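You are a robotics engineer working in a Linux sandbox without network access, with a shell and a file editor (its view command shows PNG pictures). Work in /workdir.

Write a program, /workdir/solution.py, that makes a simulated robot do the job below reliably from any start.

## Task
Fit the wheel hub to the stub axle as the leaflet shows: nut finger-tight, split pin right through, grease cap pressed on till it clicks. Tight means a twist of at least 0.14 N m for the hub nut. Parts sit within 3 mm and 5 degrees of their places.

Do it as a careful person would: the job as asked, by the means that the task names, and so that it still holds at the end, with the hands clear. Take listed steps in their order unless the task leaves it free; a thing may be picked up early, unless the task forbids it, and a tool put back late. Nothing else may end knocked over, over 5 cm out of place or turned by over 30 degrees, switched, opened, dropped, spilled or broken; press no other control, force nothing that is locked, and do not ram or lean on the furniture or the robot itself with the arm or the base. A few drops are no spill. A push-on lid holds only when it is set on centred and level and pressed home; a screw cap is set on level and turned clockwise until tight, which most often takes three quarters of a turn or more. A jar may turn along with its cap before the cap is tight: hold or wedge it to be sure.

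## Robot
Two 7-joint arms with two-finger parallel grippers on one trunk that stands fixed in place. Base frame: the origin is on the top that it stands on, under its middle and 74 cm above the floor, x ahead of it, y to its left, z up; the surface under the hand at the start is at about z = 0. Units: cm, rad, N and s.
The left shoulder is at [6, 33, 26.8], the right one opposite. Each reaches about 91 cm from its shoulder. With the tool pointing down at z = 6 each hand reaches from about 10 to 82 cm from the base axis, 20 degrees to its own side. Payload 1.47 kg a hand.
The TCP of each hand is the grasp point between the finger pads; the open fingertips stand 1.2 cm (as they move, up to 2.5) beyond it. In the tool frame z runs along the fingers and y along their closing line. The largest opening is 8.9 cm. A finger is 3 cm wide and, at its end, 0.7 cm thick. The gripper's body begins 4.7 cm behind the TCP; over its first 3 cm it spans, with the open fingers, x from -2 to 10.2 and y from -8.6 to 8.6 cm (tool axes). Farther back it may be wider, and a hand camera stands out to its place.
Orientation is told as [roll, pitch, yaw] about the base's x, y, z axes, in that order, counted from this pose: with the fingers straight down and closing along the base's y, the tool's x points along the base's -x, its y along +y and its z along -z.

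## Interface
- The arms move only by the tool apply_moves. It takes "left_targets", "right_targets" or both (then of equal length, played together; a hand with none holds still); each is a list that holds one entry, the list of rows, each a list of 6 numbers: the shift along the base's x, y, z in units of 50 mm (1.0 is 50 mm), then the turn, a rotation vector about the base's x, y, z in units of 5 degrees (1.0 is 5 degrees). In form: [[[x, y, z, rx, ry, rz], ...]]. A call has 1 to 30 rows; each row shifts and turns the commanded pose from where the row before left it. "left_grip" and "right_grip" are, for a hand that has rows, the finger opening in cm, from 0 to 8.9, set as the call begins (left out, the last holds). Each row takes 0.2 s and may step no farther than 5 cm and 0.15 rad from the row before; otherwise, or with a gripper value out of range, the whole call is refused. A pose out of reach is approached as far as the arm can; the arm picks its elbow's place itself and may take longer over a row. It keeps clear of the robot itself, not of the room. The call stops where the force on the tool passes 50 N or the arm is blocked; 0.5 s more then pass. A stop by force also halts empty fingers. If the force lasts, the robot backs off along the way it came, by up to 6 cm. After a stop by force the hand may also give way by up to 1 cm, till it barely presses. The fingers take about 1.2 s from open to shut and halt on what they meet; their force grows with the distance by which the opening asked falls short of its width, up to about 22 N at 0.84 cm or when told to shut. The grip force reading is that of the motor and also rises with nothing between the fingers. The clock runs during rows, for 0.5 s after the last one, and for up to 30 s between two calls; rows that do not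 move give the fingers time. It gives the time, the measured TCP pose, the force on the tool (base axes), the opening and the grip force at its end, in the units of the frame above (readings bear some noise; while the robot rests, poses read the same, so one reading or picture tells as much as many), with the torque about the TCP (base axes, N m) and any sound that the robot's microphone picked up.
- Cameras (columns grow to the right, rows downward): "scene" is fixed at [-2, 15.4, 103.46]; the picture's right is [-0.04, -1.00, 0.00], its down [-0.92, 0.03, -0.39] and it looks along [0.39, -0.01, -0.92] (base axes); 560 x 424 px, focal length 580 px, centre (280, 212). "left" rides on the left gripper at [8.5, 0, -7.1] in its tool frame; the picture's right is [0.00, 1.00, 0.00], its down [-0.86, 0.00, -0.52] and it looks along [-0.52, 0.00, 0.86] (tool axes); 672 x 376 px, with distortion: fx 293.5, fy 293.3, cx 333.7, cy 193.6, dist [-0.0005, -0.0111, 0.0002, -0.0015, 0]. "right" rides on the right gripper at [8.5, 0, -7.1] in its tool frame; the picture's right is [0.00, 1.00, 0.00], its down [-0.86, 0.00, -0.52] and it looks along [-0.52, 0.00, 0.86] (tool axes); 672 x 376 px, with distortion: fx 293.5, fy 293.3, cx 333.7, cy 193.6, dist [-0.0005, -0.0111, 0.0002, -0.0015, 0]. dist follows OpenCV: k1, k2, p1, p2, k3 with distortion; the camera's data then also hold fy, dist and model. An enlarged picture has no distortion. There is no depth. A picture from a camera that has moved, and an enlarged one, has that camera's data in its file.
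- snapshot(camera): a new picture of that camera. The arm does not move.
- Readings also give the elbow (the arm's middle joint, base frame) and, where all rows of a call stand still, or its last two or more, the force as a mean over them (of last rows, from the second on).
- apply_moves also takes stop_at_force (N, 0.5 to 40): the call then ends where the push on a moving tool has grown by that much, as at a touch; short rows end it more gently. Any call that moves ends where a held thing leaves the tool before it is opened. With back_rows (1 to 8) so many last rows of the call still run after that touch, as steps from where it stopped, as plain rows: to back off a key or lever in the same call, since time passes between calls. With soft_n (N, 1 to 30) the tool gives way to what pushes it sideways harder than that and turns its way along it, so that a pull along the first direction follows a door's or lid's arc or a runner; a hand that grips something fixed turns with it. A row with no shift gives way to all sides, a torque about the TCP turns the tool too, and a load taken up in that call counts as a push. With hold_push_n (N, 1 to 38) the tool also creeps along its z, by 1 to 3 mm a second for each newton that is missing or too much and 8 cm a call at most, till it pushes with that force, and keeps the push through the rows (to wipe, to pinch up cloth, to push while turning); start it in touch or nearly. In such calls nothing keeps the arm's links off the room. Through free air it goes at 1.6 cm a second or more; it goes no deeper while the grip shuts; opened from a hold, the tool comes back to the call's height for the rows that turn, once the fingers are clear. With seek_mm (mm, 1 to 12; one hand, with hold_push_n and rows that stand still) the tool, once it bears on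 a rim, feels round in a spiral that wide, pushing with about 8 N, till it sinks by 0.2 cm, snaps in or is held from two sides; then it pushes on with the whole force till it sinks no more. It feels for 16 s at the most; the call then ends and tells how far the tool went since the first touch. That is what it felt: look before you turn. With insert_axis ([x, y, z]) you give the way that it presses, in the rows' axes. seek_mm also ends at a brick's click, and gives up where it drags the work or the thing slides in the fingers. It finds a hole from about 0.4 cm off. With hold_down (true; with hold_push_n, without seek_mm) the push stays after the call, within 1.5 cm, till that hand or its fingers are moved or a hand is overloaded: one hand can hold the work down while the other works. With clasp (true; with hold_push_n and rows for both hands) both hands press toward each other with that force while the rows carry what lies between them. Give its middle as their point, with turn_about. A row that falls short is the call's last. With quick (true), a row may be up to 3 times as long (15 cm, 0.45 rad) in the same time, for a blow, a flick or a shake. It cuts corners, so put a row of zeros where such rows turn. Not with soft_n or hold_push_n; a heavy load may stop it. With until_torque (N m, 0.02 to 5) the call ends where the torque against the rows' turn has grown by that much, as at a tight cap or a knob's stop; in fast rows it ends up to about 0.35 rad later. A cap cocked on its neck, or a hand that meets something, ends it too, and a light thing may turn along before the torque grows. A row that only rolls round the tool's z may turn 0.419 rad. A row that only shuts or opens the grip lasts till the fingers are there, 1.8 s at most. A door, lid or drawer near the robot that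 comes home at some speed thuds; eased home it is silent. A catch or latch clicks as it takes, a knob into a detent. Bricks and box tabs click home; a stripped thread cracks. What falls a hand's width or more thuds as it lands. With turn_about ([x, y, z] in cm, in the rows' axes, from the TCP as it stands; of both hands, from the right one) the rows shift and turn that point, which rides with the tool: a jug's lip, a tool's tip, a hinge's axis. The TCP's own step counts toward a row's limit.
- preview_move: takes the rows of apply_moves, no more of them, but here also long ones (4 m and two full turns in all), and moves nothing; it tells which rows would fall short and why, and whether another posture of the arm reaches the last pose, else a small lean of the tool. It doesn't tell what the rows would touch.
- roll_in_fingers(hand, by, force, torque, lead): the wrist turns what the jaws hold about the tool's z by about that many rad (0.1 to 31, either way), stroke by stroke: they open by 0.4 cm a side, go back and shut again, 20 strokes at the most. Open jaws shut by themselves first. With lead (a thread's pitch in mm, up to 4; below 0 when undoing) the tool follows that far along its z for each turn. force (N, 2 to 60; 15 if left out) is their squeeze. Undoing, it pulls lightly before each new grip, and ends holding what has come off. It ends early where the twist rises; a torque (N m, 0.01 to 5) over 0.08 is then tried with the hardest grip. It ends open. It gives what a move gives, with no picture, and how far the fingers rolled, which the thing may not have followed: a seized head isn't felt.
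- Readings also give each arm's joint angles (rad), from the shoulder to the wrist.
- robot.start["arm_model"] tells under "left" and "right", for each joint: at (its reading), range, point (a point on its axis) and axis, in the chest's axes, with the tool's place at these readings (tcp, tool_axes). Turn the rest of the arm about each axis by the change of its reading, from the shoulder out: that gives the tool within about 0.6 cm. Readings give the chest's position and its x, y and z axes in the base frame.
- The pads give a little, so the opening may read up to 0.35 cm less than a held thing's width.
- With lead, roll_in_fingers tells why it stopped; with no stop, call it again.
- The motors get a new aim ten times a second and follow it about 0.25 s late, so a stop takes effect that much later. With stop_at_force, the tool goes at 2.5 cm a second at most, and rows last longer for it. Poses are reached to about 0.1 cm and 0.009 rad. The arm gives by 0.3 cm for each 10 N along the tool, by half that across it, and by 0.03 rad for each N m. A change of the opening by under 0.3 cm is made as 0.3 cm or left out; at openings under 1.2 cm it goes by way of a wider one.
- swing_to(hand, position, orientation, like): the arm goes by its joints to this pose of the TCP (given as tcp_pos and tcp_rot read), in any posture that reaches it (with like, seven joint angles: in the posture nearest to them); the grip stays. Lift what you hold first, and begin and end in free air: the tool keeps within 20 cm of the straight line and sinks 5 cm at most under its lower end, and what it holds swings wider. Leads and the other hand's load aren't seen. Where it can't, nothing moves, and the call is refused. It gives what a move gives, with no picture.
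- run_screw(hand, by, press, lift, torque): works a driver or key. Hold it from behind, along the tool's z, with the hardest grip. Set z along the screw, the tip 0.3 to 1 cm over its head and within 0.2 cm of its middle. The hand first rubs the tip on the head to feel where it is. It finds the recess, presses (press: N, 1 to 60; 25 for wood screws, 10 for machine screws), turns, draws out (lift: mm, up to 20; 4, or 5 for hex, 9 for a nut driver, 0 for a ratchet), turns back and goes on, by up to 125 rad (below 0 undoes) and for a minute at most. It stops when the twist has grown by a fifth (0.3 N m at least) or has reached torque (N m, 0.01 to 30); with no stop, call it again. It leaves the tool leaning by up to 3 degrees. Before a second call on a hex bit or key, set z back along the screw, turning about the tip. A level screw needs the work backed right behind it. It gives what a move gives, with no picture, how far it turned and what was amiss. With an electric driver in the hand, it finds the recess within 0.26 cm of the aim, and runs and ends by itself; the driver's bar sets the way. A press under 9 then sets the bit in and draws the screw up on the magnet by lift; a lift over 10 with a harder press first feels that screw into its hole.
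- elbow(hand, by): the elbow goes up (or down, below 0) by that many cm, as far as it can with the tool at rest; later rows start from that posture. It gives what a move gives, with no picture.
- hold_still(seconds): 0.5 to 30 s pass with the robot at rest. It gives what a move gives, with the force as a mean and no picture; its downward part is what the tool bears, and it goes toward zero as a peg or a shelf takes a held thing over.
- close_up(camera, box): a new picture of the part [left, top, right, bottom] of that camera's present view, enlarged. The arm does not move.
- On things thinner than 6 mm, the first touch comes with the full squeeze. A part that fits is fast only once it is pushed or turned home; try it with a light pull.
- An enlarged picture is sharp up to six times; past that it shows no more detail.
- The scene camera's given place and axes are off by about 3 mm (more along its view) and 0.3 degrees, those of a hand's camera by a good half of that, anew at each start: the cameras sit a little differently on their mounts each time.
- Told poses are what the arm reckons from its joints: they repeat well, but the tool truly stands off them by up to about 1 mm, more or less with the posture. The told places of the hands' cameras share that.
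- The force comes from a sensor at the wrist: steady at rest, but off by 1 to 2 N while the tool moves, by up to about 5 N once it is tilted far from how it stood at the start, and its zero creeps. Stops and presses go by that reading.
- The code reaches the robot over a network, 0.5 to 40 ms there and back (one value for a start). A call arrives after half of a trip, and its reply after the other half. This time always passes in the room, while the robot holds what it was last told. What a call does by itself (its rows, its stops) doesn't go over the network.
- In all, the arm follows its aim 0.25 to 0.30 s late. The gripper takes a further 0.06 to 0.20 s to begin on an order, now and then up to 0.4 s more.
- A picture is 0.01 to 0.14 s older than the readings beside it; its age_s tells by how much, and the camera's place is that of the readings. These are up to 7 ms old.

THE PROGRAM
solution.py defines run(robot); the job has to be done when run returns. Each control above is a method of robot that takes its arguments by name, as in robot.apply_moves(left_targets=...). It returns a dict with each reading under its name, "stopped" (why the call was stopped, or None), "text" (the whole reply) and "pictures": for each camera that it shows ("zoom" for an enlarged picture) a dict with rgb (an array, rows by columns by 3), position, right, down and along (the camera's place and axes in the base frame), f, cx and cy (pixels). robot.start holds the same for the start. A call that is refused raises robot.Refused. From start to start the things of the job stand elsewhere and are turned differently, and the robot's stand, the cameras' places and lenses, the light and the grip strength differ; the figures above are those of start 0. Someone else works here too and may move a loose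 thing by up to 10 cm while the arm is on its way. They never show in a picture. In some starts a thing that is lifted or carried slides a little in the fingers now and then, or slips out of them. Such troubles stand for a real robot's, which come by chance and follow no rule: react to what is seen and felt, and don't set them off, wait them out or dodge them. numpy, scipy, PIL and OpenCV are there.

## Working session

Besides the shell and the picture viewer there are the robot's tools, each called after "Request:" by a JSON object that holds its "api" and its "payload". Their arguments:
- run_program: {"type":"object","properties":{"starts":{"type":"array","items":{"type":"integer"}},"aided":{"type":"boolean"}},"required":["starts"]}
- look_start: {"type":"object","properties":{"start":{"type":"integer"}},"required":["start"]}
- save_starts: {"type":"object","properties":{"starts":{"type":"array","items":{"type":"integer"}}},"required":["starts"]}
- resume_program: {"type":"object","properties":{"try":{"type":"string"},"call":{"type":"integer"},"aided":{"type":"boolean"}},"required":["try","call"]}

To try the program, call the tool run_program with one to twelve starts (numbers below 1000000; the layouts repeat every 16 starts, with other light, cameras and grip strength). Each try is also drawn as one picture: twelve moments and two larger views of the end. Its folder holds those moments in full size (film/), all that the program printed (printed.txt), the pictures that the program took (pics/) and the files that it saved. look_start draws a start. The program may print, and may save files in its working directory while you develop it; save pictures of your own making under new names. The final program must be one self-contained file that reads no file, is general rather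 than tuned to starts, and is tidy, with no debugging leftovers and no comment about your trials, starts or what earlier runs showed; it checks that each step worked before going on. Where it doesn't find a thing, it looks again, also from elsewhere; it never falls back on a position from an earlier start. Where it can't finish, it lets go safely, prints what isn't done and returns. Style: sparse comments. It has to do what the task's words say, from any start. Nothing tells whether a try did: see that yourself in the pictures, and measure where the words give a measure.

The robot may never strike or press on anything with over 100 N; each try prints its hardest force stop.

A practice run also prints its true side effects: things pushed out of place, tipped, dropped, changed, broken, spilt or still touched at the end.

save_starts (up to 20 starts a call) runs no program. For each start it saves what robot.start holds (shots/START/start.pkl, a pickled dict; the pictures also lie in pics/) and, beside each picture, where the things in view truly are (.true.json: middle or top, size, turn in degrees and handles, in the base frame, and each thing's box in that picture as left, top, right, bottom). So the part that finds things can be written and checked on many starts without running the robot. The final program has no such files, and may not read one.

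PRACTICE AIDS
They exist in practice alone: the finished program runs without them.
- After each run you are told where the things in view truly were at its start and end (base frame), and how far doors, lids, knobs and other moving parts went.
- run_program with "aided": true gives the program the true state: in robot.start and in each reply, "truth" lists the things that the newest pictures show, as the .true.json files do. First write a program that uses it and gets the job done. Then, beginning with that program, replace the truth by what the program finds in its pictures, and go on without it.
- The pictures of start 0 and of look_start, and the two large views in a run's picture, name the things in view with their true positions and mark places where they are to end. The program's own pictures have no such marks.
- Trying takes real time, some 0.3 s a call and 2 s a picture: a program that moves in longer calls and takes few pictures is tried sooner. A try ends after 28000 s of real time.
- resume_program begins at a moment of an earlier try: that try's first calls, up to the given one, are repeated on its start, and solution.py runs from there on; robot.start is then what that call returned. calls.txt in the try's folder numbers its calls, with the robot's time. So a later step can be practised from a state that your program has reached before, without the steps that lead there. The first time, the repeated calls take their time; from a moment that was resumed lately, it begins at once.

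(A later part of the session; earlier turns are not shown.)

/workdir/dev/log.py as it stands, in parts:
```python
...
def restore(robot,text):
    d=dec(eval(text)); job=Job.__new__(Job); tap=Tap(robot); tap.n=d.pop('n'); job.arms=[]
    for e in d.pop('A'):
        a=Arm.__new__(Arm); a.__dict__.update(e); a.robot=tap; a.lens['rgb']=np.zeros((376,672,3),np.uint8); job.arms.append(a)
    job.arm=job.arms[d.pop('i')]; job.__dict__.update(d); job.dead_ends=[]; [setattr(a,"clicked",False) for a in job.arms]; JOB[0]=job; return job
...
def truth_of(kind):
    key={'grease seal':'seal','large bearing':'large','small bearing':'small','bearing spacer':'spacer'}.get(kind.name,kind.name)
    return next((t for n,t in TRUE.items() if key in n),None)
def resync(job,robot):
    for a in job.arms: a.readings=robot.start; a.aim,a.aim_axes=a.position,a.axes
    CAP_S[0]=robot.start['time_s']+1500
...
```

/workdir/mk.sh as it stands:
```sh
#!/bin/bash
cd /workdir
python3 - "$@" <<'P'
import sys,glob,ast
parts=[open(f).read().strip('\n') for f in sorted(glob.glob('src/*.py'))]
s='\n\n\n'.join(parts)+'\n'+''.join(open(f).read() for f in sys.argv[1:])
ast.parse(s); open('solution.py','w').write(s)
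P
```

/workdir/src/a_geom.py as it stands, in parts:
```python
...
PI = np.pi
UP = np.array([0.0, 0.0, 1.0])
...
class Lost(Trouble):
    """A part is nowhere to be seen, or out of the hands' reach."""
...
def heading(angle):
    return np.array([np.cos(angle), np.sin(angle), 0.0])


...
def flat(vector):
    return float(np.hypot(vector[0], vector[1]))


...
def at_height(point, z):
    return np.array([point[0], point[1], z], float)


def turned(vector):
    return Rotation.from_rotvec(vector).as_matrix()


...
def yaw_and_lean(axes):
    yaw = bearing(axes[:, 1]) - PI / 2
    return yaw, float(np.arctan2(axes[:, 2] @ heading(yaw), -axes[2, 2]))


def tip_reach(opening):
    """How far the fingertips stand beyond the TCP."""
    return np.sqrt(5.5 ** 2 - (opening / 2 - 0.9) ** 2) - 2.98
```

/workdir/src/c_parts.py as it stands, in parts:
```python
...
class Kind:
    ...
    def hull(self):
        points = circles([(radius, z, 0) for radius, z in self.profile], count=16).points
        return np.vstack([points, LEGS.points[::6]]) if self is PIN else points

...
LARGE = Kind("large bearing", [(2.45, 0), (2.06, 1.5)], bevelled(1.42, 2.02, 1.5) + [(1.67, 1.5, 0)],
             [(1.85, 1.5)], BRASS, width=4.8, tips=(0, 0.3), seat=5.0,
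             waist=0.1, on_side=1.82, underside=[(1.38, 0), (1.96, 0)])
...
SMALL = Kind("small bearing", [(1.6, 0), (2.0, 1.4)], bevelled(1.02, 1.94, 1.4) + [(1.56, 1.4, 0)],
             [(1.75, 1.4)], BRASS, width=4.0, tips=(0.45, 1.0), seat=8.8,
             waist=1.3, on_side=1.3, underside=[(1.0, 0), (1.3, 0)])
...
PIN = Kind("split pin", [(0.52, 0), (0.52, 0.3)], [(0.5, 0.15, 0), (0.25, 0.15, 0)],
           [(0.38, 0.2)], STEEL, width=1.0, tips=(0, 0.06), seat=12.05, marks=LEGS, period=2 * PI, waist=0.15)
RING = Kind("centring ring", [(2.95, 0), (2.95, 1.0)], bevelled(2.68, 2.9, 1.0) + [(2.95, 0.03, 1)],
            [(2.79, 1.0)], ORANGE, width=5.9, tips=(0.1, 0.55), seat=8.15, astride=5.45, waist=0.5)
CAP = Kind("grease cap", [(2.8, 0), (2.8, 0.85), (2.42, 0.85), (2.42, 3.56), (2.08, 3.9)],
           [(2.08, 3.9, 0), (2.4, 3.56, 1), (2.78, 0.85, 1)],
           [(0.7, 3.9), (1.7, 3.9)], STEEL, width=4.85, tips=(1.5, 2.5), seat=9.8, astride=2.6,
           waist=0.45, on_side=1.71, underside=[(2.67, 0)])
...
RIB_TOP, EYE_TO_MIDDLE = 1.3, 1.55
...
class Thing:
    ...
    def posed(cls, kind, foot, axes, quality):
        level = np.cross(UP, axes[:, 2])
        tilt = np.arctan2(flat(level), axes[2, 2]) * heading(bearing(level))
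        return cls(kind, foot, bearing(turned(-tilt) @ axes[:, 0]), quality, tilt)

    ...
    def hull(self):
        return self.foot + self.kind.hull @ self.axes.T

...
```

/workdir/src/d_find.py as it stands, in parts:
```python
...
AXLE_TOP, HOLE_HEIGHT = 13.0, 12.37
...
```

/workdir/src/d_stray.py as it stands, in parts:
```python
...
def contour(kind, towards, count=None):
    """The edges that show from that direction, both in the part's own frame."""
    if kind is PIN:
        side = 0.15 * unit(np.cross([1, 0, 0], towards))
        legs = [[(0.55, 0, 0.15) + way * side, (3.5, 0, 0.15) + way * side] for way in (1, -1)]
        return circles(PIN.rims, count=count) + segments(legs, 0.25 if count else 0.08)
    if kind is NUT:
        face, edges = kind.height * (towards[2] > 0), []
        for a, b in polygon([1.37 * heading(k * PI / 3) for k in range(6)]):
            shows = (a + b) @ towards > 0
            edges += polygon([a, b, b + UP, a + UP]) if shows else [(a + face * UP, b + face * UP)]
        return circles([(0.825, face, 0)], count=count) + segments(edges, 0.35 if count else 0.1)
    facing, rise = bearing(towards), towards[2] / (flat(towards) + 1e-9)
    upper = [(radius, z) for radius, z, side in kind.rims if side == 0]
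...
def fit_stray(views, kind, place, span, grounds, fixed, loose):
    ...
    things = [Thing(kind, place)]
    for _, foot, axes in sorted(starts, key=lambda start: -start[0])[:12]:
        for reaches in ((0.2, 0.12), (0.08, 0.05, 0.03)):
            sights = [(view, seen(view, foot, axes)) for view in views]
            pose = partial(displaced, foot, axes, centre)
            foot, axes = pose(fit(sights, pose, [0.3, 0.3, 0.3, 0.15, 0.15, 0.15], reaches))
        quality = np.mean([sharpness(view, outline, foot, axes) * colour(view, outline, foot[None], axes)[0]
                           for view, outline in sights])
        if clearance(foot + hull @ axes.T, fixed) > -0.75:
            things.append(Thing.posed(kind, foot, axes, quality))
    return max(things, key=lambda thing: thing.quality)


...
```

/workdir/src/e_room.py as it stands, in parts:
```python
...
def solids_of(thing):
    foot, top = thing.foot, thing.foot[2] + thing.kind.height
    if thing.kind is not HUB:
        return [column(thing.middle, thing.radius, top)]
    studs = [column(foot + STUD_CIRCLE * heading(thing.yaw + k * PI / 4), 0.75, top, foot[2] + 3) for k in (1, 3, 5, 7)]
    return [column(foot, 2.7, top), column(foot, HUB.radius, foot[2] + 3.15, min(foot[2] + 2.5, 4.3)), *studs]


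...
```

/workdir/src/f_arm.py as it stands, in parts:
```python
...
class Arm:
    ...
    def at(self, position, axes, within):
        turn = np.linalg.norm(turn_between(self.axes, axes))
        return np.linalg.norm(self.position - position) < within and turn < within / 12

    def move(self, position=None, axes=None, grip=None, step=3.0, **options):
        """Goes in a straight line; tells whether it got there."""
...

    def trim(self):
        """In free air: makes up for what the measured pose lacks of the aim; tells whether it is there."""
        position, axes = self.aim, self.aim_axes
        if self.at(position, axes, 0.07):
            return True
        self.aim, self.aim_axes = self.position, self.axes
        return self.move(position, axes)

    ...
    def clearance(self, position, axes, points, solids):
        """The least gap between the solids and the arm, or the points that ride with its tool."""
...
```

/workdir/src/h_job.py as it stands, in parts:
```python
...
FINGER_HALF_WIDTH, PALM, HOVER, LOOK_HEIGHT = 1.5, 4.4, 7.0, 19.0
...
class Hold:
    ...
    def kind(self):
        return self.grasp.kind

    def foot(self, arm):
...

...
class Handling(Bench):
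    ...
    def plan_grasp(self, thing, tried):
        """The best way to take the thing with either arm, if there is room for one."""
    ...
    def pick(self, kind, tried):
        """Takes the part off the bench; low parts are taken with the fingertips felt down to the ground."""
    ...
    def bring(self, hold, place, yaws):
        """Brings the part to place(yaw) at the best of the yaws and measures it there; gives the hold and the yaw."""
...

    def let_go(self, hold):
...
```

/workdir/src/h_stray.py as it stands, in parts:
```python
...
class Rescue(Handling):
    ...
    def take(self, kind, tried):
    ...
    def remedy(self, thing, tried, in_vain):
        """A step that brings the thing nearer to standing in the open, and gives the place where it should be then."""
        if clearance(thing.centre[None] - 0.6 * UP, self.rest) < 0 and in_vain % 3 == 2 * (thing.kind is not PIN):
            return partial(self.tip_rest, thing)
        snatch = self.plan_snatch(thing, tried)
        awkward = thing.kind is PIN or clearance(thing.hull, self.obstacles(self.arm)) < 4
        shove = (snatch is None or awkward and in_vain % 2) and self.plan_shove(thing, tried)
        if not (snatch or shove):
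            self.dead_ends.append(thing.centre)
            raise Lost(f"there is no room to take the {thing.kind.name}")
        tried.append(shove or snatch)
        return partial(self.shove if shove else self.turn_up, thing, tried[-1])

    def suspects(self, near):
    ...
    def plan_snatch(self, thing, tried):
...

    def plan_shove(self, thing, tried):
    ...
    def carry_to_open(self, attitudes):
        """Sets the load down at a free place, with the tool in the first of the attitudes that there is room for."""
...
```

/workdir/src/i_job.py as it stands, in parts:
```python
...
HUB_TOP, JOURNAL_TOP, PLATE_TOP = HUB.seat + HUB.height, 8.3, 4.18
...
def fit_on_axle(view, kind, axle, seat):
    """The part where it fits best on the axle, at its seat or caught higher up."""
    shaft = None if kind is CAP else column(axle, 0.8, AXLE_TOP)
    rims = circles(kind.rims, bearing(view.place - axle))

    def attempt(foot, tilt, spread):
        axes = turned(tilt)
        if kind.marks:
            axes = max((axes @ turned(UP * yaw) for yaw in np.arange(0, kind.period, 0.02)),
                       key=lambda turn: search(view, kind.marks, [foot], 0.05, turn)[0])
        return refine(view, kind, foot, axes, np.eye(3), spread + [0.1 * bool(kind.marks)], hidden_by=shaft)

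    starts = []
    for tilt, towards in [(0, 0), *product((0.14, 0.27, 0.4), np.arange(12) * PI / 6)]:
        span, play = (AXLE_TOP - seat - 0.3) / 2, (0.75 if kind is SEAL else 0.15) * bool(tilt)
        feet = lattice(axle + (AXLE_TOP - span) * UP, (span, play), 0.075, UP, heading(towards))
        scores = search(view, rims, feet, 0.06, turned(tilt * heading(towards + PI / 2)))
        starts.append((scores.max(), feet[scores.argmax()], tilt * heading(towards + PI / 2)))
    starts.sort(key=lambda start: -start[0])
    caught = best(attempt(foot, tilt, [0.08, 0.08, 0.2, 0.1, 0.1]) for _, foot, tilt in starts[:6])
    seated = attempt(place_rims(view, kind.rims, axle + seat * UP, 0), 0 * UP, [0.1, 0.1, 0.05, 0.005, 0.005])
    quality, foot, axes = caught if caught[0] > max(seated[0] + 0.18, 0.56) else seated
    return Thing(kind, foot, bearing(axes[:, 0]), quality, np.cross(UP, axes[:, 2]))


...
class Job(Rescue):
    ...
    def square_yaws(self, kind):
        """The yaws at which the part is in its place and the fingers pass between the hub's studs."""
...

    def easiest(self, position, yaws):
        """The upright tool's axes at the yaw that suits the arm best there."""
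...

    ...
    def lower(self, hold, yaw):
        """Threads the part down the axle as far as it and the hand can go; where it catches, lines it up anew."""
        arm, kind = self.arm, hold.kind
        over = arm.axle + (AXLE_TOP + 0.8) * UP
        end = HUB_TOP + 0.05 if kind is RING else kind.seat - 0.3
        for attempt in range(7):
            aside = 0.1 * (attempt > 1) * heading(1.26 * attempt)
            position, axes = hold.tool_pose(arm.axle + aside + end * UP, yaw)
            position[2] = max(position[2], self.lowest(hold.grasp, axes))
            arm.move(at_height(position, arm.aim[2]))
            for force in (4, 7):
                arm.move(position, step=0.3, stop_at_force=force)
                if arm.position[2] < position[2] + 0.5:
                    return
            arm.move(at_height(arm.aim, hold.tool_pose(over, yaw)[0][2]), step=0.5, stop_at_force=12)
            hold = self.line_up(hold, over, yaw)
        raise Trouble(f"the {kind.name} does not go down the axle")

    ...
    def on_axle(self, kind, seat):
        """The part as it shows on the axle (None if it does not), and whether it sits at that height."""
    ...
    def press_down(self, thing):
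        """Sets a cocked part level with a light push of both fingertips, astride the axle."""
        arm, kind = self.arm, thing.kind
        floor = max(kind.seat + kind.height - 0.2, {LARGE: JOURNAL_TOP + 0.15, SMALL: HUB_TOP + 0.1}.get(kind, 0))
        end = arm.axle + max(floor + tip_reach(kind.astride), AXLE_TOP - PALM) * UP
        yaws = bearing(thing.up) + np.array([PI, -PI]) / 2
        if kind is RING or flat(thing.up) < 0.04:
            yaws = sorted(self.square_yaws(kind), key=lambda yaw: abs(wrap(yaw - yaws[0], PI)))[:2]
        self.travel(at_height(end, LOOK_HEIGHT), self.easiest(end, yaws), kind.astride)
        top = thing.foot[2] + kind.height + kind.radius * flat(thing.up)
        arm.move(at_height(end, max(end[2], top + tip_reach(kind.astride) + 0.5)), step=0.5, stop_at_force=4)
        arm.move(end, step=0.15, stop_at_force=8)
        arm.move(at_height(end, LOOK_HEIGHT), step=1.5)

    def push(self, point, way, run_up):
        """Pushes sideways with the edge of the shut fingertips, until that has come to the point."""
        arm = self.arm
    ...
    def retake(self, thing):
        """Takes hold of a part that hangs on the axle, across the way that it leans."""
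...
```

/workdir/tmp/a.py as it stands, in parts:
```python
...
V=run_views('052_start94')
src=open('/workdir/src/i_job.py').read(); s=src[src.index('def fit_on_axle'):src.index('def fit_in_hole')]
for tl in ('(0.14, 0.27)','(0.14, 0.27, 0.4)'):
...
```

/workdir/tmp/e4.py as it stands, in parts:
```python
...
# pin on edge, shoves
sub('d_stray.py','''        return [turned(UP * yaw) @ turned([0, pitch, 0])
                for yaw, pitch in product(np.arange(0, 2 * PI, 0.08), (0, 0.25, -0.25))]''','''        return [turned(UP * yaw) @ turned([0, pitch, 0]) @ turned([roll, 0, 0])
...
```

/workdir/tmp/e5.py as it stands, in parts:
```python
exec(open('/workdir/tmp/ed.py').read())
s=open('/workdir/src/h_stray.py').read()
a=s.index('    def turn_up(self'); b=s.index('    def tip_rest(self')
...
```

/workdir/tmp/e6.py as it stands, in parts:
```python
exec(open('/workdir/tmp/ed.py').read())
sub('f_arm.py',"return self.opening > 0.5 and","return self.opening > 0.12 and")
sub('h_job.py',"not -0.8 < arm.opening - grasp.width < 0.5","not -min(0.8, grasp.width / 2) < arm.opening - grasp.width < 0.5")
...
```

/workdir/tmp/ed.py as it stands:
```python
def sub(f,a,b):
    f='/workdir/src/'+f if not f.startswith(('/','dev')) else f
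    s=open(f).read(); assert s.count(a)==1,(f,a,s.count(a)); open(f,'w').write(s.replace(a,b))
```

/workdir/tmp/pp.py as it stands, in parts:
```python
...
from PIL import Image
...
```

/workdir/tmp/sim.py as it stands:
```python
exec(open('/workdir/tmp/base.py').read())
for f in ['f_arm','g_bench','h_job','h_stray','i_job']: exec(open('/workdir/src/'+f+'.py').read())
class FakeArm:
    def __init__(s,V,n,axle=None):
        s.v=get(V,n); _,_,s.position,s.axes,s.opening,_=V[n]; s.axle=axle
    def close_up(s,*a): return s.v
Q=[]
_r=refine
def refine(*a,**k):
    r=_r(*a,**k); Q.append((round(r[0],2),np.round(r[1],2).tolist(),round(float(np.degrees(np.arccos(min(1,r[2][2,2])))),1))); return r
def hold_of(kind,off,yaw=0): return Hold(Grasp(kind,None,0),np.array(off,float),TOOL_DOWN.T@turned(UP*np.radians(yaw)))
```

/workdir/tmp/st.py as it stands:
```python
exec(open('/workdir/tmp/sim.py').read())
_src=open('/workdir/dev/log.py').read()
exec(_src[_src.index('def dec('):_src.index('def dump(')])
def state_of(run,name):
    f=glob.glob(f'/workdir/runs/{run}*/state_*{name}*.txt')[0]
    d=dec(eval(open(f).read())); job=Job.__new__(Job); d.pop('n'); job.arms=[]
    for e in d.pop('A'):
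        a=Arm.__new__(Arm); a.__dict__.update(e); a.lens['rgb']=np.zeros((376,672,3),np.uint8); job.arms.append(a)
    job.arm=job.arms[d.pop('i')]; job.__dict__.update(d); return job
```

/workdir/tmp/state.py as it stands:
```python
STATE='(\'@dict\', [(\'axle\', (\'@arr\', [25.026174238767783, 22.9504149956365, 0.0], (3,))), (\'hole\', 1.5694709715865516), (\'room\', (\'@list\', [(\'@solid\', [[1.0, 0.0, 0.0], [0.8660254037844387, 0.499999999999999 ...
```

Request:
{"api": "resume_program", "payload": {"try": "055_start115", "call": 350, "aided": true}}

```text
start 115: the program ran to its end; ended at 2129 s after 635 calls; force stops 0; side effects: none; picture: runs/059_start115/film.png
truly, at the start (base frame, cm): brown grease seal middle [14.5, 24.8, 0.4], turned -71.0 degrees; large taper bearing middle [37.4, 47.8, 0.8], turned 4.0 degrees; black bearing spacer middle [30.0, 44.7, 1.1], turned 105.0 degrees; wheel hub middle [29.5, 33.2, 2.7], turned -29.0 degrees; thrust washer middle [22.0, 3.4, 1.5], turned -118.0 degrees; slotted nut lock middle [11.5, -4.0, 0.9], turned -28.0 degrees; split pin middle [19.0, -2.0, 1.5], turned -118.0 degrees; orange centring ring middle [25.1, -12.9, 0.5], turned 69.0 degrees; hub nut middle [4.7, 17.2, 0.5], turned -38.0 degrees; grease cap middle [20.3, 13.5, 1.9], turned -40.0 degrees; leaflet middle [52.9, 17.7, 13.3], turned -100.0 degrees; ribbed parts rest middle [20.4, 0.5, 0.7], turned -118.0 degrees
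truly, at the end (base frame, cm): wheel hub middle [24.9, 23.0, 7.8], turned -88.0 degrees; small taper bearing middle [25.0, 23.0, 9.5], turned -83.0 degrees; thrust washer middle [25.0, 23.0, 10.4], turned -27.0 degrees; slotted nut lock middle [25.1, 23.0, 11.9], turned -91.0 degrees; split pin middle [22.9, 16.3, 0.7], turned 97.0 degrees; orange centring ring middle [25.1, -12.9, 0.5], turned 69.0 degrees; hub nut middle [25.0, 23.0, 11.2], turned 0.0 degrees; grease cap middle [20.3, 13.5, 1.9], turned -40.0 degrees; ribbed parts rest middle [20.4, 0.5, 0.7], turned -119.0 degrees; leaflet middle [52.9, 17.7, 13.3], turned -100.0 degrees
trial 0 took 15
  dropped TRUE [29.8, 12.4, 0.2] z[0.0, 0.3] yaw 43.0 tilt 0
trial 1 took 103
  dropped TRUE [22.9, 16.3, 0.7] z[-0.2, 1.6] yaw 97.0 tilt 24
TROUBLE 790.6 the fingers did not get round the part
TROUBLE 1024.7 there is no room to take the split pin
TROUBLE 1183.5 the split pin could not be lifted
TROUBLE 1318.7 the split pin could not be lifted
TROUBLE 1727.7 the right arm was held up on its way
TROUBLE 1887.8 there is no room to take the split pin
TROUBLE 2100.8 there is no room to take the split pin
LOST TRUE [22.9, 16.3, 0.7] z[-0.2, 1.6] yaw 97.0 tilt 24
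```

```bash
cd /workdir; dev/lg 059_start115 640 2200 200 | grep -v "fit_stray\|plan_grasp *$" | head -90
```

```text
 649.8 track_down -> <split pin [34.09 40.69 -0.01] -78.8 q0.78 t6> #408 TRUE [34.3,39.2,0.2] z[0.0,0.3] yaw 101.0 tilt 0
 649.8 plan_grasp -> <left turn 0 lean 0 shift 1.25> 
 649.8 plan_grasp -> <left turn 0 lean 0 shift 1.25> 
 656.9 approach -> <split pin [34.07 40.75 -0.] 280.7 q0.71> <left turn 0 lean 0 shift 1.25> #412 TRUE [34.3,39.2,0.2] z[0.0,0.3] yaw 101.0 tilt 0
 660.7 #415 [33.79,41.98,2.56] F [-0.3,-0.2,0.5] ['st 9: touch']
 666.7 pick -> <hold [-1.25 0. 2.52] pitch -0.2 yaw 0.1> p[33.82 41.99 9.6] F[0.5 0.1 -0.3] Mz0.0 o0.97 g28.1
 675.3 #423 [25.46,15.25,16.01] F [-0.1,-0.3,0.1] ['heard: thud']
 679.0 put_back #424
 679.9 DROPPED TRUE [22.9,16.3,0.7] z[-0.2,1.6] yaw 97.0 tilt 24
 753.9 track_down -> <split pin [31.91 22.92 3.46] -94.9 q0.46 t75> #458 TRUE [22.9,16.3,0.7] z[-0.2,1.6] yaw 97.0 tilt 24
 753.9 plan_snatch -> <left [32.5 18.94 4.71] [-253.96 17.19] w1.0 [0. 0.]> 
 788.2 #463 [32.47,18.83,5.39] F [0.7,-0.1,-0.1] ['st 4: touch']
 790.6 TROUBLE in seize : the fingers did not get round the part p[32.89 17.06 11.44] F[-0.1 0.2 -0.5] Mz-0.02 o2.28 g0.0
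 792.3 put_back #465
1024.7 track_down -> <split pin [21.54 16.95 0.94] -1.3 q0.46 t88> #557 TRUE [22.9,16.3,0.7] z[-0.2,1.6] yaw 97.0 tilt 24
1024.7 plan_snatch 
1024.7 plan_shove 
1024.7 TROUBLE in recover : there is no room to take the split pin p[24.21 13.54 19.01] F[-0.3 -0.3 0.1] Mz-0.01 o8.83 g0.1
1037.2 put_back #558
1146.0 track_down -> <split pin [32.39 23.22 5.] -96.4 q0.46 t75> #599 TRUE [22.9,16.3,0.7] z[-0.2,1.6] yaw 97.0 tilt 24
1146.0 plan_snatch -> <left [33. 18.94 5.41] [-254.63 34.38] w1.0 [0. 0.]> 
1183.5 TROUBLE in turn_up : the split pin could not be lifted p[32.89 19.29 5.17] F[0. -0.3 -0.3] Mz-0.03 o0.0 g21.4
1185.3 put_back #606
1207.8 track_down -> <split pin [32.45 23.26 4.93] -91.0 q0.47 t91> #621 TRUE [22.9,16.3,0.7] z[-0.2,1.6] yaw 97.0 tilt 24
1207.8 plan_snatch -> <left [33.04 18.96 5.51] [-74.9 -34.38] w1.0 [0. 0.]> 
1207.8 plan_shove -> <left [31.97 18.14 3.9] [-195. 0.] w0.0 [1.42 5.31]> 
1247.5 #626 [32.03,18.14,3.8] F [-0.2,-0.5,0.1] ['st 7: touch']
1257.2 shove -> [33.73 27.02 4.9] #630p[33.16 22.92 10.85] F[-0.4 -0.5 -0.2] Mz-0.01 o0.0 g22.4
1276.1 track_down -> <split pin [31.91 22.76 3.4] -95.7 q0.46 t75> #643 TRUE [22.9,16.3,0.7] z[-0.2,1.6] yaw 97.0 tilt 24
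1276.1 plan_snatch -> <left [32.47 18.71 4.89] [-74.67 -17.19] w1.0 [0. 0.]> 
1314.8 #649 [32.5,18.72,5.0] F [0.8,-0.5,-1.0] ['st 7: touch']
1318.7 TROUBLE in turn_up : the split pin could not be lifted p[32.39 18.76 5.13] F[0.7 -1. -0.3] Mz0.0 o0.0 g22.5
1320.5 put_back #652
1700.1 tight way gap 0.2 start 2.0 right [25.03 22.95 22.] -> [25.03 22.95 17.5]
1704.4 tight way gap -2.0 start 0.2 right [25.03 22.95 17.5] -> [25.03 22.95 17.5]
1704.4 #814 [24.05,20.1,17.35] F [0.0,-0.1,0.8] ['right OOR: row 25 (row 25: the arm would meet the other arm; short by 2.8 cm and 0.0 rad)']
1719.2 get_free p[32.19 14.3 23.4] F[-0.1 0.4 0.6] Mz0.0 o8.87 g0.1[1.05 0.23 0.02 1.73 -0.01 1.18 -2.08]
1719.2 tight way gap -2.0 start 8.7 right [32.19 14.29 23.35] -> [25.03 22.95 17.5]
1721.0 #819 [25.01,22.96,22.7] F [0.1,-0.4,0.6] ['right OOR: row 1 (row 1: the arm would meet the other arm; short by 2.2 cm and 0.0 rad)']
1727.7 get_free p[33.88 18.26 24.06] F[0. 0. 0.4] Mz0.0 o8.87 g0.0[1.02 0.38 0.06 1.5 -0.03 1.26 -2.06]
1727.7 TROUBLE in travel : the right arm was held up on its way p[33.88 18.26 24.06] F[0. 0. 0.4] Mz0.0 o8.87 g0.0
1727.7 tight way gap -1.1 start 8.0 right [33.85 18.29 24.] -> [25.03 22.95 22.]
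1736.3 #830 [25.08,22.95,15.47] F [-0.4,-0.2,1.3] ['st 11: touch']
1740.3 calibrate right [25.05 22.99 0.02] 89.9 [-0.01 -0.22 0.2 -0.04 -0.34 -0.12]
1740.3 tight way gap -1.3 start -1.1 right [25.05 22.99 18.47] -> [25.03 22.95 33.]
1887.8 track_down -> <split pin [22.71 17.8 1.02] -82.8 q0.60 t19> #909 TRUE [22.9,16.3,0.7] z[-0.2,1.6] yaw 97.0 tilt 24
1887.8 plan_snatch 
1887.8 plan_shove 
1887.8 TROUBLE in recover : there is no room to take the split pin p[15.02 -18.99 32.94] F[-0.3 0.2 0.5] Mz0.01 o8.83 g0.1
1897.6 put_back #910
1985.3 track_down -> <split pin [30.05 16.83 0.73] 167.6 q0.44 t80> #949 TRUE [22.9,16.3,0.7] z[-0.2,1.6] yaw 97.0 tilt 24
1985.3 plan_snatch 
1985.3 plan_shove -> <right [26.82 16.59 3.42] [90. 28.65] w0.0 [5.5 0.]> 
2034.3 #955 [26.83,16.6,3.39] F [-0.7,-0.1,0.4] ['st 6: touch']
2036.8 #957 [27.36,16.58,3.41] F [-0.1,0.2,0.2] ['st 4: touch']
2040.9 shove -> [34.03 17.05 0.44] #959p[26.8 13.2 9.55] F[0.2 0.2 0.3] Mz0.02 o0.0 g15.0
2100.8 track_down -> <split pin [30.03 16.91 0.47] 176.5 q0.51 t78> #984 TRUE [22.9,16.3,0.7] z[-0.2,1.6] yaw 97.0 tilt 24
2100.8 plan_snatch 
2100.8 plan_shove 
2100.8 TROUBLE in recover : there is no room to take the split pin p[23.16 17.99 19.04] F[-0.5 -0.2 0.6] Mz0.01 o8.87 g0.0
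2129.0 put_back #985
```

```bash
cd /workdir && grep -n "track_down" runs/059_start115/log.txt | head -4 | cut -c1-140; python3 tmp/pp.py 059_start115 690 800 1; ls runs/059_start115/pics | grep png | sed -n 8,24p | tr '\n' ' '
```

```text
9: 585.3 track_down -> <split pin [31.02 13.38  0.03] -138.6 q0.78 t17>  #379 TRUE [29.8, 12.4, 0.2] z[0.0, 0.3] yaw 43.0 tilt 0
18: 649.8 track_down -> <split pin [34.09 40.69 -0.01] -78.8 q0.78 t6>  #408 TRUE [34.3, 39.2, 0.2] z[0.0, 0.3] yaw 101.0 tilt 0
30: 753.9 track_down -> <split pin [31.91 22.92  3.46] -94.9 q0.46 t75>  #458 TRUE [22.9, 16.3, 0.7] z[-0.2, 1.6] yaw 97.0 tilt 24
41:1024.7 track_down -> <split pin [21.54 16.95  0.94] -1.3 q0.46 t88>  #557 TRUE [22.9, 16.3, 0.7] z[-0.2, 1.6] yaw 97.0 tilt 24
215 147
1042_zoom.png 1045_zoom.png 1050_zoom.png 1053_zoom.png 395_zoom.png 399_zoom.png 411_left.png 414_left.png 419_zoom.png 422_zoom.png 425_zoom.png 446_left.png 451_zoom.png 454_zoom.png 456_zoom.png 460_zoom.png 475_left.png 
```

```bash
cd /workdir && python3 tmp/ringstat.py; grep -A14 "state centring ring" runs/052_start94/log.txt | cut -c1-170 | tail -8; grep "press_down\|retake\|on_axle.*ring" runs/052_start94/log.txt | cut -c1-200
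```

```text
51 ok first 42 mean off ok 0.0351801177728711
0.04 049_start83 [ 0.02  0.04 10.51] -0.2 [(10.2, 8), (8.6, 0)]
0.05 053_start105 [-0.05 -0.02 10.37] 0.1 [(10.2, 10), (10.1, 9), (10.1, 10), (10.2, 10), (10.2, 10), (10.2, 10), (10.2, 11), (10.3, 12), (10.1, 7), (8.6, 0)]
0.06 052_start97 [-0.03  0.05 10.37] -0.2 [(10.1, 7), (8.6, 0)]
0.06 053_start103 [-0.    0.06 10.47] -0.2 [(10.2, 8), (8.6, 0)]
0.06 044_start49 [6.000e-02 1.000e-02 1.042e+01] -0.2 [(10.1, 7), (8.6, 0)]
0.06 047_start80 [-6.000e-02 -1.000e-02  1.053e+01] 0.1 [(10.1, 9), (8.6, 0)]
0.06 052_start92 [ 0.05 -0.04 10.54] -16.9 [(10.0, 7), (8.6, 0)]
0.10 052_start94 [-0.05 -0.09 10.46] -5.9 [(10.3, 22), (10.3, 22), (10.3, 22), (10.3, 23), (10.3, 24), (10.3, 24), (10.0, 6), (8.6, 0)]
0.18 037_start33 [0.13 0.12 8.35] 15.9 [(8.8, 3), (8.8, 3)]
[0.   0.01 0.01 0.01 0.01 0.01 0.01 0.01 0.01 0.01 0.02 0.02 0.02 0.02
 0.02 0.02 0.02 0.02 0.02 0.02 0.03 0.03 0.03 0.04 0.04 0.04 0.04 0.04
 0.04 0.04 0.05 0.05 0.05 0.06 0.06 0.06 0.06 0.07 0.07 0.08 0.08 0.08]
1024.2 on_axle -> None False #626 A0.22[33.93 19.88  9.77]t8 B0.40[33.87 19.74 10.03]t18 TRUE [33.8, 19.6, 10.3] z[8.7, 12.0] yaw 61.0 tilt 22
1024.2 TROUBLE in slide_on : the centring ring does not sit in its place p[34.05 19.89 19.03] F[-0.1 -0.3  0.5] Mz0.0 o6.8 g0.0
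1026.3 put_back -> None #627
1026.3 axle_in -> [33.93 19.84  0.01] from [33.92 19.82  0.01]
1026.3 on_axle -> None False #628 A0.23[33.92 19.98  9.86]t9 B0.37[33.86 19.75 10.05]t18 TRUE [33.8, 19.6, 10.3] z[8.7, 12.0] yaw 61.0 tilt 22
1044.8 tight way gap 0.3 start 4.0 right [19.99 11.83 19.  ] -> [15.48 11.24 19.  ]
1044.8 TROUBLE in travel : the right arm was held up on its way p[19.96 11.79 18.97] F[-0.5 -0.6  0.8] Mz0.01 o8.88 g0.0
1044.8 fit_stray -> <centring ring [17.93 10.09  1.  ] 0.0 q0.00> #639 n2 at [17.93 10.09  1.  ] span 6.2
 354.7 on_axle -> <large bearing [34.   19.76  7.81] 0.6 q0.75 t13> False #204 A0.73[33.99 19.83  7.86]t16 B0.75[34.   19.76  7.81]t13 TRUE [34.0, 19.6, 8.5] z[7.1, 9.9] yaw 116.0 tilt 17
 365.3 press_down -> None #209
 366.7 on_axle -> <large bearing [33.98 19.89  7.85] 1.0 q0.79 t16> False #211 A0.79[33.98 19.89  7.85]t16 B0.74[33.97 19.84  7.76]t14 TRUE [34.0, 19.6, 8.5] z[7.1, 9.9] yaw 116.0 tilt 16
 375.0 press_down -> None #215
 376.4 on_axle -> <large bearing [33.96 19.85  7.77] 0.8 q0.77 t14> False #217 A0.76[33.98 19.9   7.87]t16 B0.77[33.96 19.85  7.77]t15 TRUE [34.0, 19.6, 8.5] z[7.1, 9.9] yaw 116.0 tilt 16
 384.7 press_down -> None #221
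 386.0 on_axle -> <large bearing [33.97 19.85  7.72] 0.7 q0.79 t14> False #223 A0.77[34.   19.91  7.85]t16 B0.79[33.97 19.85  7.72]t14 TRUE [34.0, 19.7, 8.5] z[7.1, 9.9] yaw 115.0 tilt 15
 388.1 on_axle -> <large bearing [34.   19.91  7.85] 0.9 q0.78 t16> False #225 A0.78[34.   19.91  7.85]t16 B0.77[33.98 19.86  7.75]t14 TRUE [34.0, 19.7, 8.5] z[7.1, 9.9] yaw 115.0 tilt 15
 399.3 press_down -> None #231
 400.6 on_axle -> <large bearing [33.97 19.85  5.03] -0.0 q0.68> True #233 A0.54[33.93 19.8   5.21]t4 B0.68[33.97 19.85  5.03]t0 TRUE [33.9, 19.8, 5.8] z[5.0, 6.5] yaw 116.0 tilt 0
 431.0 on_axle -> <bearing spacer [33.93 19.85  6.5 ] -0.0 q0.85> True #255 A0.34[33.98 19.82  6.92]t18 B0.88[33.95 19.84  6.56]t0 TRUE [33.9, 19.8, 7.6] z[6.5, 8.8] yaw -131.0 tilt 0
 494.0 on_axle -> <small bearing [33.94 19.84  8.84] -0.0 q0.91> True #300 A0.73[33.91 19.94  8.93]t5 B0.91[33.94 19.84  8.84]t0 TRUE [33.9, 19.8, 9.5] z[8.8, 10.2] yaw -49.0 tilt 0
1392.2 on_axle -> <centring ring [33.9  19.75  9.94] -1.8 q0.91 t21> False #826 A0.45[33.84 19.75  9.51]t16 B0.91[33.9  19.75  9.94]t22 TRUE [33.8, 19.6, 10.3] z[8.7, 12.0] yaw 61.0 tilt 22
1402.0 press_down -> None #830
1402.0 on_axle -> <centring ring [33.91 19.76  9.89] -2.1 q0.90 t23> False #831 A0.42[33.87 19.77  9.49]t17 B0.90[33.91 19.76  9.89]t23 TRUE [33.8, 19.6, 10.3] z[8.6, 12.0] yaw 61.0 tilt 23
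1411.7 press_down -> None #835
1411.7 on_axle -> <centring ring [33.89 19.74  9.88] -2.2 q0.88 t23> False #836 A0.40[33.84 19.76  9.45]t17 B0.88[33.89 19.74  9.88]t24 TRUE [33.8, 19.6, 10.3] z[8.6, 12.0] yaw 62.0 tilt 24
1421.5 press_down -> None #840
1421.5 on_axle -> <centring ring [33.99 19.75  9.87] -0.2 q0.63 t21> False #841 A0.36[33.83 19.75  9.43]t17 B0.63[33.99 19.75  9.87]t21 TRUE [33.8, 19.5, 10.3] z[8.6, 12.0] yaw 62.0 tilt 24
1432.1 retake -> <hold [-0.02  0.    2.31] pitch -17.1 yaw -2.0> p[33.98 19.79 12.18] F[0.6 0.  1.1] Mz-0.01 o5.96 g27.0
1446.5 on_axle -> <centring ring [33.91 19.87  9.52] 0.1 q0.70 t6> False #857 A0.70[33.91 19.87  9.52]t6 B0.66[33.92 19.92  9.37]t7 TRUE [33.9, 19.9, 10.0] z[9.0, 10.9] yaw -27.0 tilt 6
1458.8 press_down -> None #861
1458.8 on_axle -> <centring ring [33.93 19.92  8.17] -0.0 q0.57> True #862 A0.34[33.8  19.76  9.02]t8 B0.57[33.93 19.92  8.17]t0 TRUE [33.9, 19.9, 8.6] z[8.1, 9.1] yaw -28.0 tilt 0
```

```bash
cd /workdir && ./mk.sh && cat > tmp/t5.py <<'E'
exec(open('/workdir/tmp/st.py').read())
np.set_printoptions(precision=2,suppress=True)
job=state_of('055_start115','splitpin'); job.dead_ends=[]
del job.loose[PIN]
pin=Thing.posed(PIN,np.array([22.71,17.8,1.02]),turned(UP*np.radians(-82.8))@turned([0,np.radians(19),0]),0.8)
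print(pin.centre,pin.hull[:,2].min())
for k in range(2):
    t=time.time();s=job.plan_snatch(pin,[]); print('snatch',s and (s.arm.side,s.position,np.degrees(yaw_and_lean(s.axes))),time.time()-t)
    t=time.time();s=job.plan_shove(pin,[]); print('shove',s and (s.arm.side,s.position,np.degrees(yaw_and_lean(s.axes)),s.stroke),time.time()-t)
    job.loose.pop(CAP,None)
E
python3 tmp/t5.py
```

```text
[22.9  16.3   0.66] 0.038617653462706736
snatch None 3.3215396404266357
shove None 3.123979330062866
snatch ('left', array([23.15, 14.31,  2.76]), array([-262.8,    0. ])) 1.2276642322540283
shove ('left', array([24.36, 15.84,  3.42]), array([90.  , 28.65]), array([-5.5,  0. ,  0. ])) 5.117672681808472
```

```bash
cd /workdir && python3 - <<'E'
exec(open('tmp/ed.py').read())
sub('h_stray.py','''        if not (snatch or shove):
            self.dead_ends.append(thing.centre)
            raise Lost(f"there is no room to take the {thing.kind.name}")
        tried.append(shove or snatch)
        return partial(self.shove if shove else self.turn_up, thing, tried[-1])
''','''        if snatch or shove:
            tried.append(shove or snatch)
            return partial(self.shove if shove else self.turn_up, thing, tried[-1])
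        for other in sorted(self.loose.values(), key=lambda other: flat(other.middle - thing.centre) - other.radius):
            if other.foot[2] < RIB_TOP / 2 and clearance(thing.hull, solids_of(other)) < 5 and self.plan_grasp(other, []):
                return partial(self.make_room, thing, other.kind)
        self.dead_ends.append(thing.centre)
        raise Lost(f"there is no room to take the {thing.kind.name}")

    def make_room(self, thing, neighbour):
        self.pick(neighbour, [])
        self.loose[neighbour] = Thing(neighbour, at_height(self.carry_to_open([self.arm.aim_axes]), 0))
        return thing.centre
''')
sub('d_stray.py','''        if clearance(foot + hull @ axes.T, fixed) > -0.75:
''','''        if kind is PIN:
            quality *= np.interp(abs(axes[2, 2]), [0.4, 0.8], [0.7, 1])  # with its eye on edge it looks like any straight rim
        if clearance(foot + hull @ axes.T, fixed) > -0.75:
''')
sub('f_arm.py','''    def trim(self):
        """In free air: makes up for what the measured pose lacks of the aim; tells whether it is there."""
        position, axes = self.aim, self.aim_axes
        if self.at(position, axes, 0.07):
            return True
''','''    def trim(self, within=0.07):
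        """In free air: makes up for what the measured pose lacks of the aim; tells whether it is there."""
        position, axes = self.aim, self.aim_axes
        if self.at(position, axes, 0.07) and flat(position - self.position) < within:
            return True
''')
sub('i_job.py','''                if arm.position[2] < position[2] + 0.5:
                    return
''','''                if arm.position[2] < position[2] + 0.5:
                    for _ in range(4 * (kind is RING and not arm.stopped)):  # it drops down the nose only if well centred
                        arm.trim(0.02)
                    return
''')
sub('i_job.py','product((0.14, 0.27, 0.4), np','product((0.14, 0.27, 0.4, 0.53), np')
sub('i_job.py','''        floor = max(kind.seat + kind.height - 0.2, {LARGE: JOURNAL_TOP + 0.15, SMALL: HUB_TOP + 0.1}.get(kind, 0))
        end = arm.axle + max(floor + tip_reach(kind.astride), AXLE_TOP - PALM) * UP
''','''        top = thing.foot[2] + kind.height + kind.radius * flat(thing.up)
        astride, ledge = kind.astride, {LARGE: JOURNAL_TOP + 0.15, SMALL: HUB_TOP + 0.1}.get(kind, 0)
        if kind is RING and top > HUB_TOP + 0.3:
            astride, ledge = 4.7, HUB_TOP + 0.05
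        floor = max(kind.seat + kind.height - 0.2, ledge)
        end = arm.axle + max(floor + tip_reach(astride), AXLE_TOP - PALM) * UP
''')
sub('i_job.py','''self.easiest(end, yaws), kind.astride)
        top = thing.foot[2] + kind.height + kind.radius * flat(thing.up)
        arm.move(at_height(end, max(end[2], top + tip_reach(kind.astride) + 0.5)), step=0.5, stop_at_force=4)
''','''self.easiest(end, yaws), astride)
        arm.move(at_height(end, max(end[2], top + tip_reach(astride) + 0.5)), step=0.5, stop_at_force=4)
''')
E
cat > dev/ring.py <<'E'

def run(robot):
    job=restore(robot,STATE); resync(job,robot); arm=job.arm
    hold=job.take(RING,[]); arm=job.arm; axle=arm.axle.copy()
    over=arm.axle+(AXLE_TOP+0.8)*UP
    for dx,dy in ((0,0),(.06,0),(0,.08),(-.12,0),(0,-.12),(.12,.12),(0,0),(-.18,.05),(0,0)):
        hold,yaw=job.bring(hold,lambda _:over,dict.fromkeys(job.square_yaws(RING),0))
        arm.axle=axle+dx*heading(yaw)+dy*heading(yaw+PI/2); job.lower(hold,yaw); o=f'{dx} {dy}: off {(hold.foot(arm)-arm.axle)[:2]}'; arm.axle=axle
        job.let_go(hold)
        for k in range(4):
            thing,sits=job.on_axle(RING,RING.seat); t=truth_of(RING); o+=f" | z{t['centre'][2]} t{t['tilt']} {sits}"
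            if sits or thing is None or k==3: break
            job.press_down(thing)
        print(o)
        if thing is None: break
        hold=job.retake(thing); arm.move(at_height(arm.aim,17),step=0.5,stop_at_force=15)
E
dev/rs 055_start113 centringring dev/ring.py
```

```text
runs/055_start113/state_centringring.txt call 382
```

Request:
{"api": "resume_program", "payload": {"try": "055_start113", "call": 382, "aided": true}}

```text
start 113: the program crashed; ended at 858 s after 167 calls; force stops 0; side effects: wh crown is still touched; wh ring is still touched; picture: runs/060_start113/film.png
truly, at the start (base frame, cm): large taper bearing middle [25.4, 5.6, 0.8], turned 139.0 degrees; black bearing spacer middle [26.6, -24.0, 1.1], turned -148.0 degrees; wheel hub middle [28.7, -8.5, 2.7], turned -29.0 degrees; small taper bearing middle [19.6, -29.3, 0.7], turned 65.0 degrees; thrust washer middle [55.1, -36.1, 1.5], turned -13.0 degrees; slotted nut lock middle [45.3, -50.9, 0.9], turned 125.0 degrees; split pin middle [61.2, -37.5, 1.5], turned -13.0 degrees; orange centring ring middle [39.3, -38.3, 0.5], turned -68.0 degrees; hub nut middle [35.3, -49.0, 0.5], turned 42.0 degrees; grease cap middle [42.5, -13.0, 1.9], turned -44.0 degrees; ribbed parts rest middle [58.3, -36.8, 0.7], turned -13.0 degrees; leaflet middle [56.7, -4.3, 13.3], turned -43.0 degrees
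truly, at the end (base frame, cm): wheel hub middle [33.2, -19.1, 7.8], turned 46.0 degrees; small taper bearing middle [33.2, -19.1, 9.5], turned 120.0 degrees; thrust washer middle [33.2, -19.1, 10.4], turned 36.0 degrees; slotted nut lock middle [33.2, -19.2, 11.9], turned -165.0 degrees; split pin middle [33.2, -19.1, 12.2], turned -45.0 degrees; orange centring ring middle [32.5, -20.0, 12.2], turned -16.0 degrees; hub nut middle [33.2, -19.1, 11.2], turned 105.0 degrees; grease cap middle [42.5, -13.0, 1.9], turned -44.0 degrees; leaflet middle [56.7, -4.3, 13.3], turned -43.0 degrees; ribbed parts rest middle [58.4, -36.8, 0.7], turned -13.0 degrees
0 0: off [ 0.06 -0.03] | z8.6 t0 True
0.06 0: off [-0.07 -0.03] | z10.2 t9 False | z8.6 t0 True
0 0.08: off [-0.03 -0.04] | z8.6 t0 True
-0.12 0: off [0.02 0.02] | z10.3 t13 False | z10.2 t11 False | z8.6 t0 True
0 -0.12: off [ 0.01 -0.06] | z10.2 t8 False | z8.6 t0 True
0.12 0.12: off [-0.02 -0.09] | z10.3 t22 False | z10.3 t24 False | z10.5 t13 False | z10.3 t24 False
Traceback (most recent call last):
  File "solution.py", line 2433, in run
    hold=job.retake(thing); arm.move(at_height(arm.aim,17),step=0.5,stop_at_force=15)
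                            ~~~~~~~~^^^^^^^^^^^^^^^^^^^^^^^^^^^^^^^^^^^^^^^^^^^^^^^^^
  File "solution.py", line 945, in move
    return self.play(steps_between(self.aim, self.aim_axes, *end, step), grip, **options)
           ~~~~~~~~~^^^^^^^^^^^^^^^^^^^^^^^^^^^^^^^^^^^^^^^^^^^^^^^^^^^^^^^^^^^^^^^^^^^^^
  File "solution.py", line 934, in play
    raise Dropped("a part slipped out of the fingers")
<run_path>.Dropped: a part slipped out of the fingers
```

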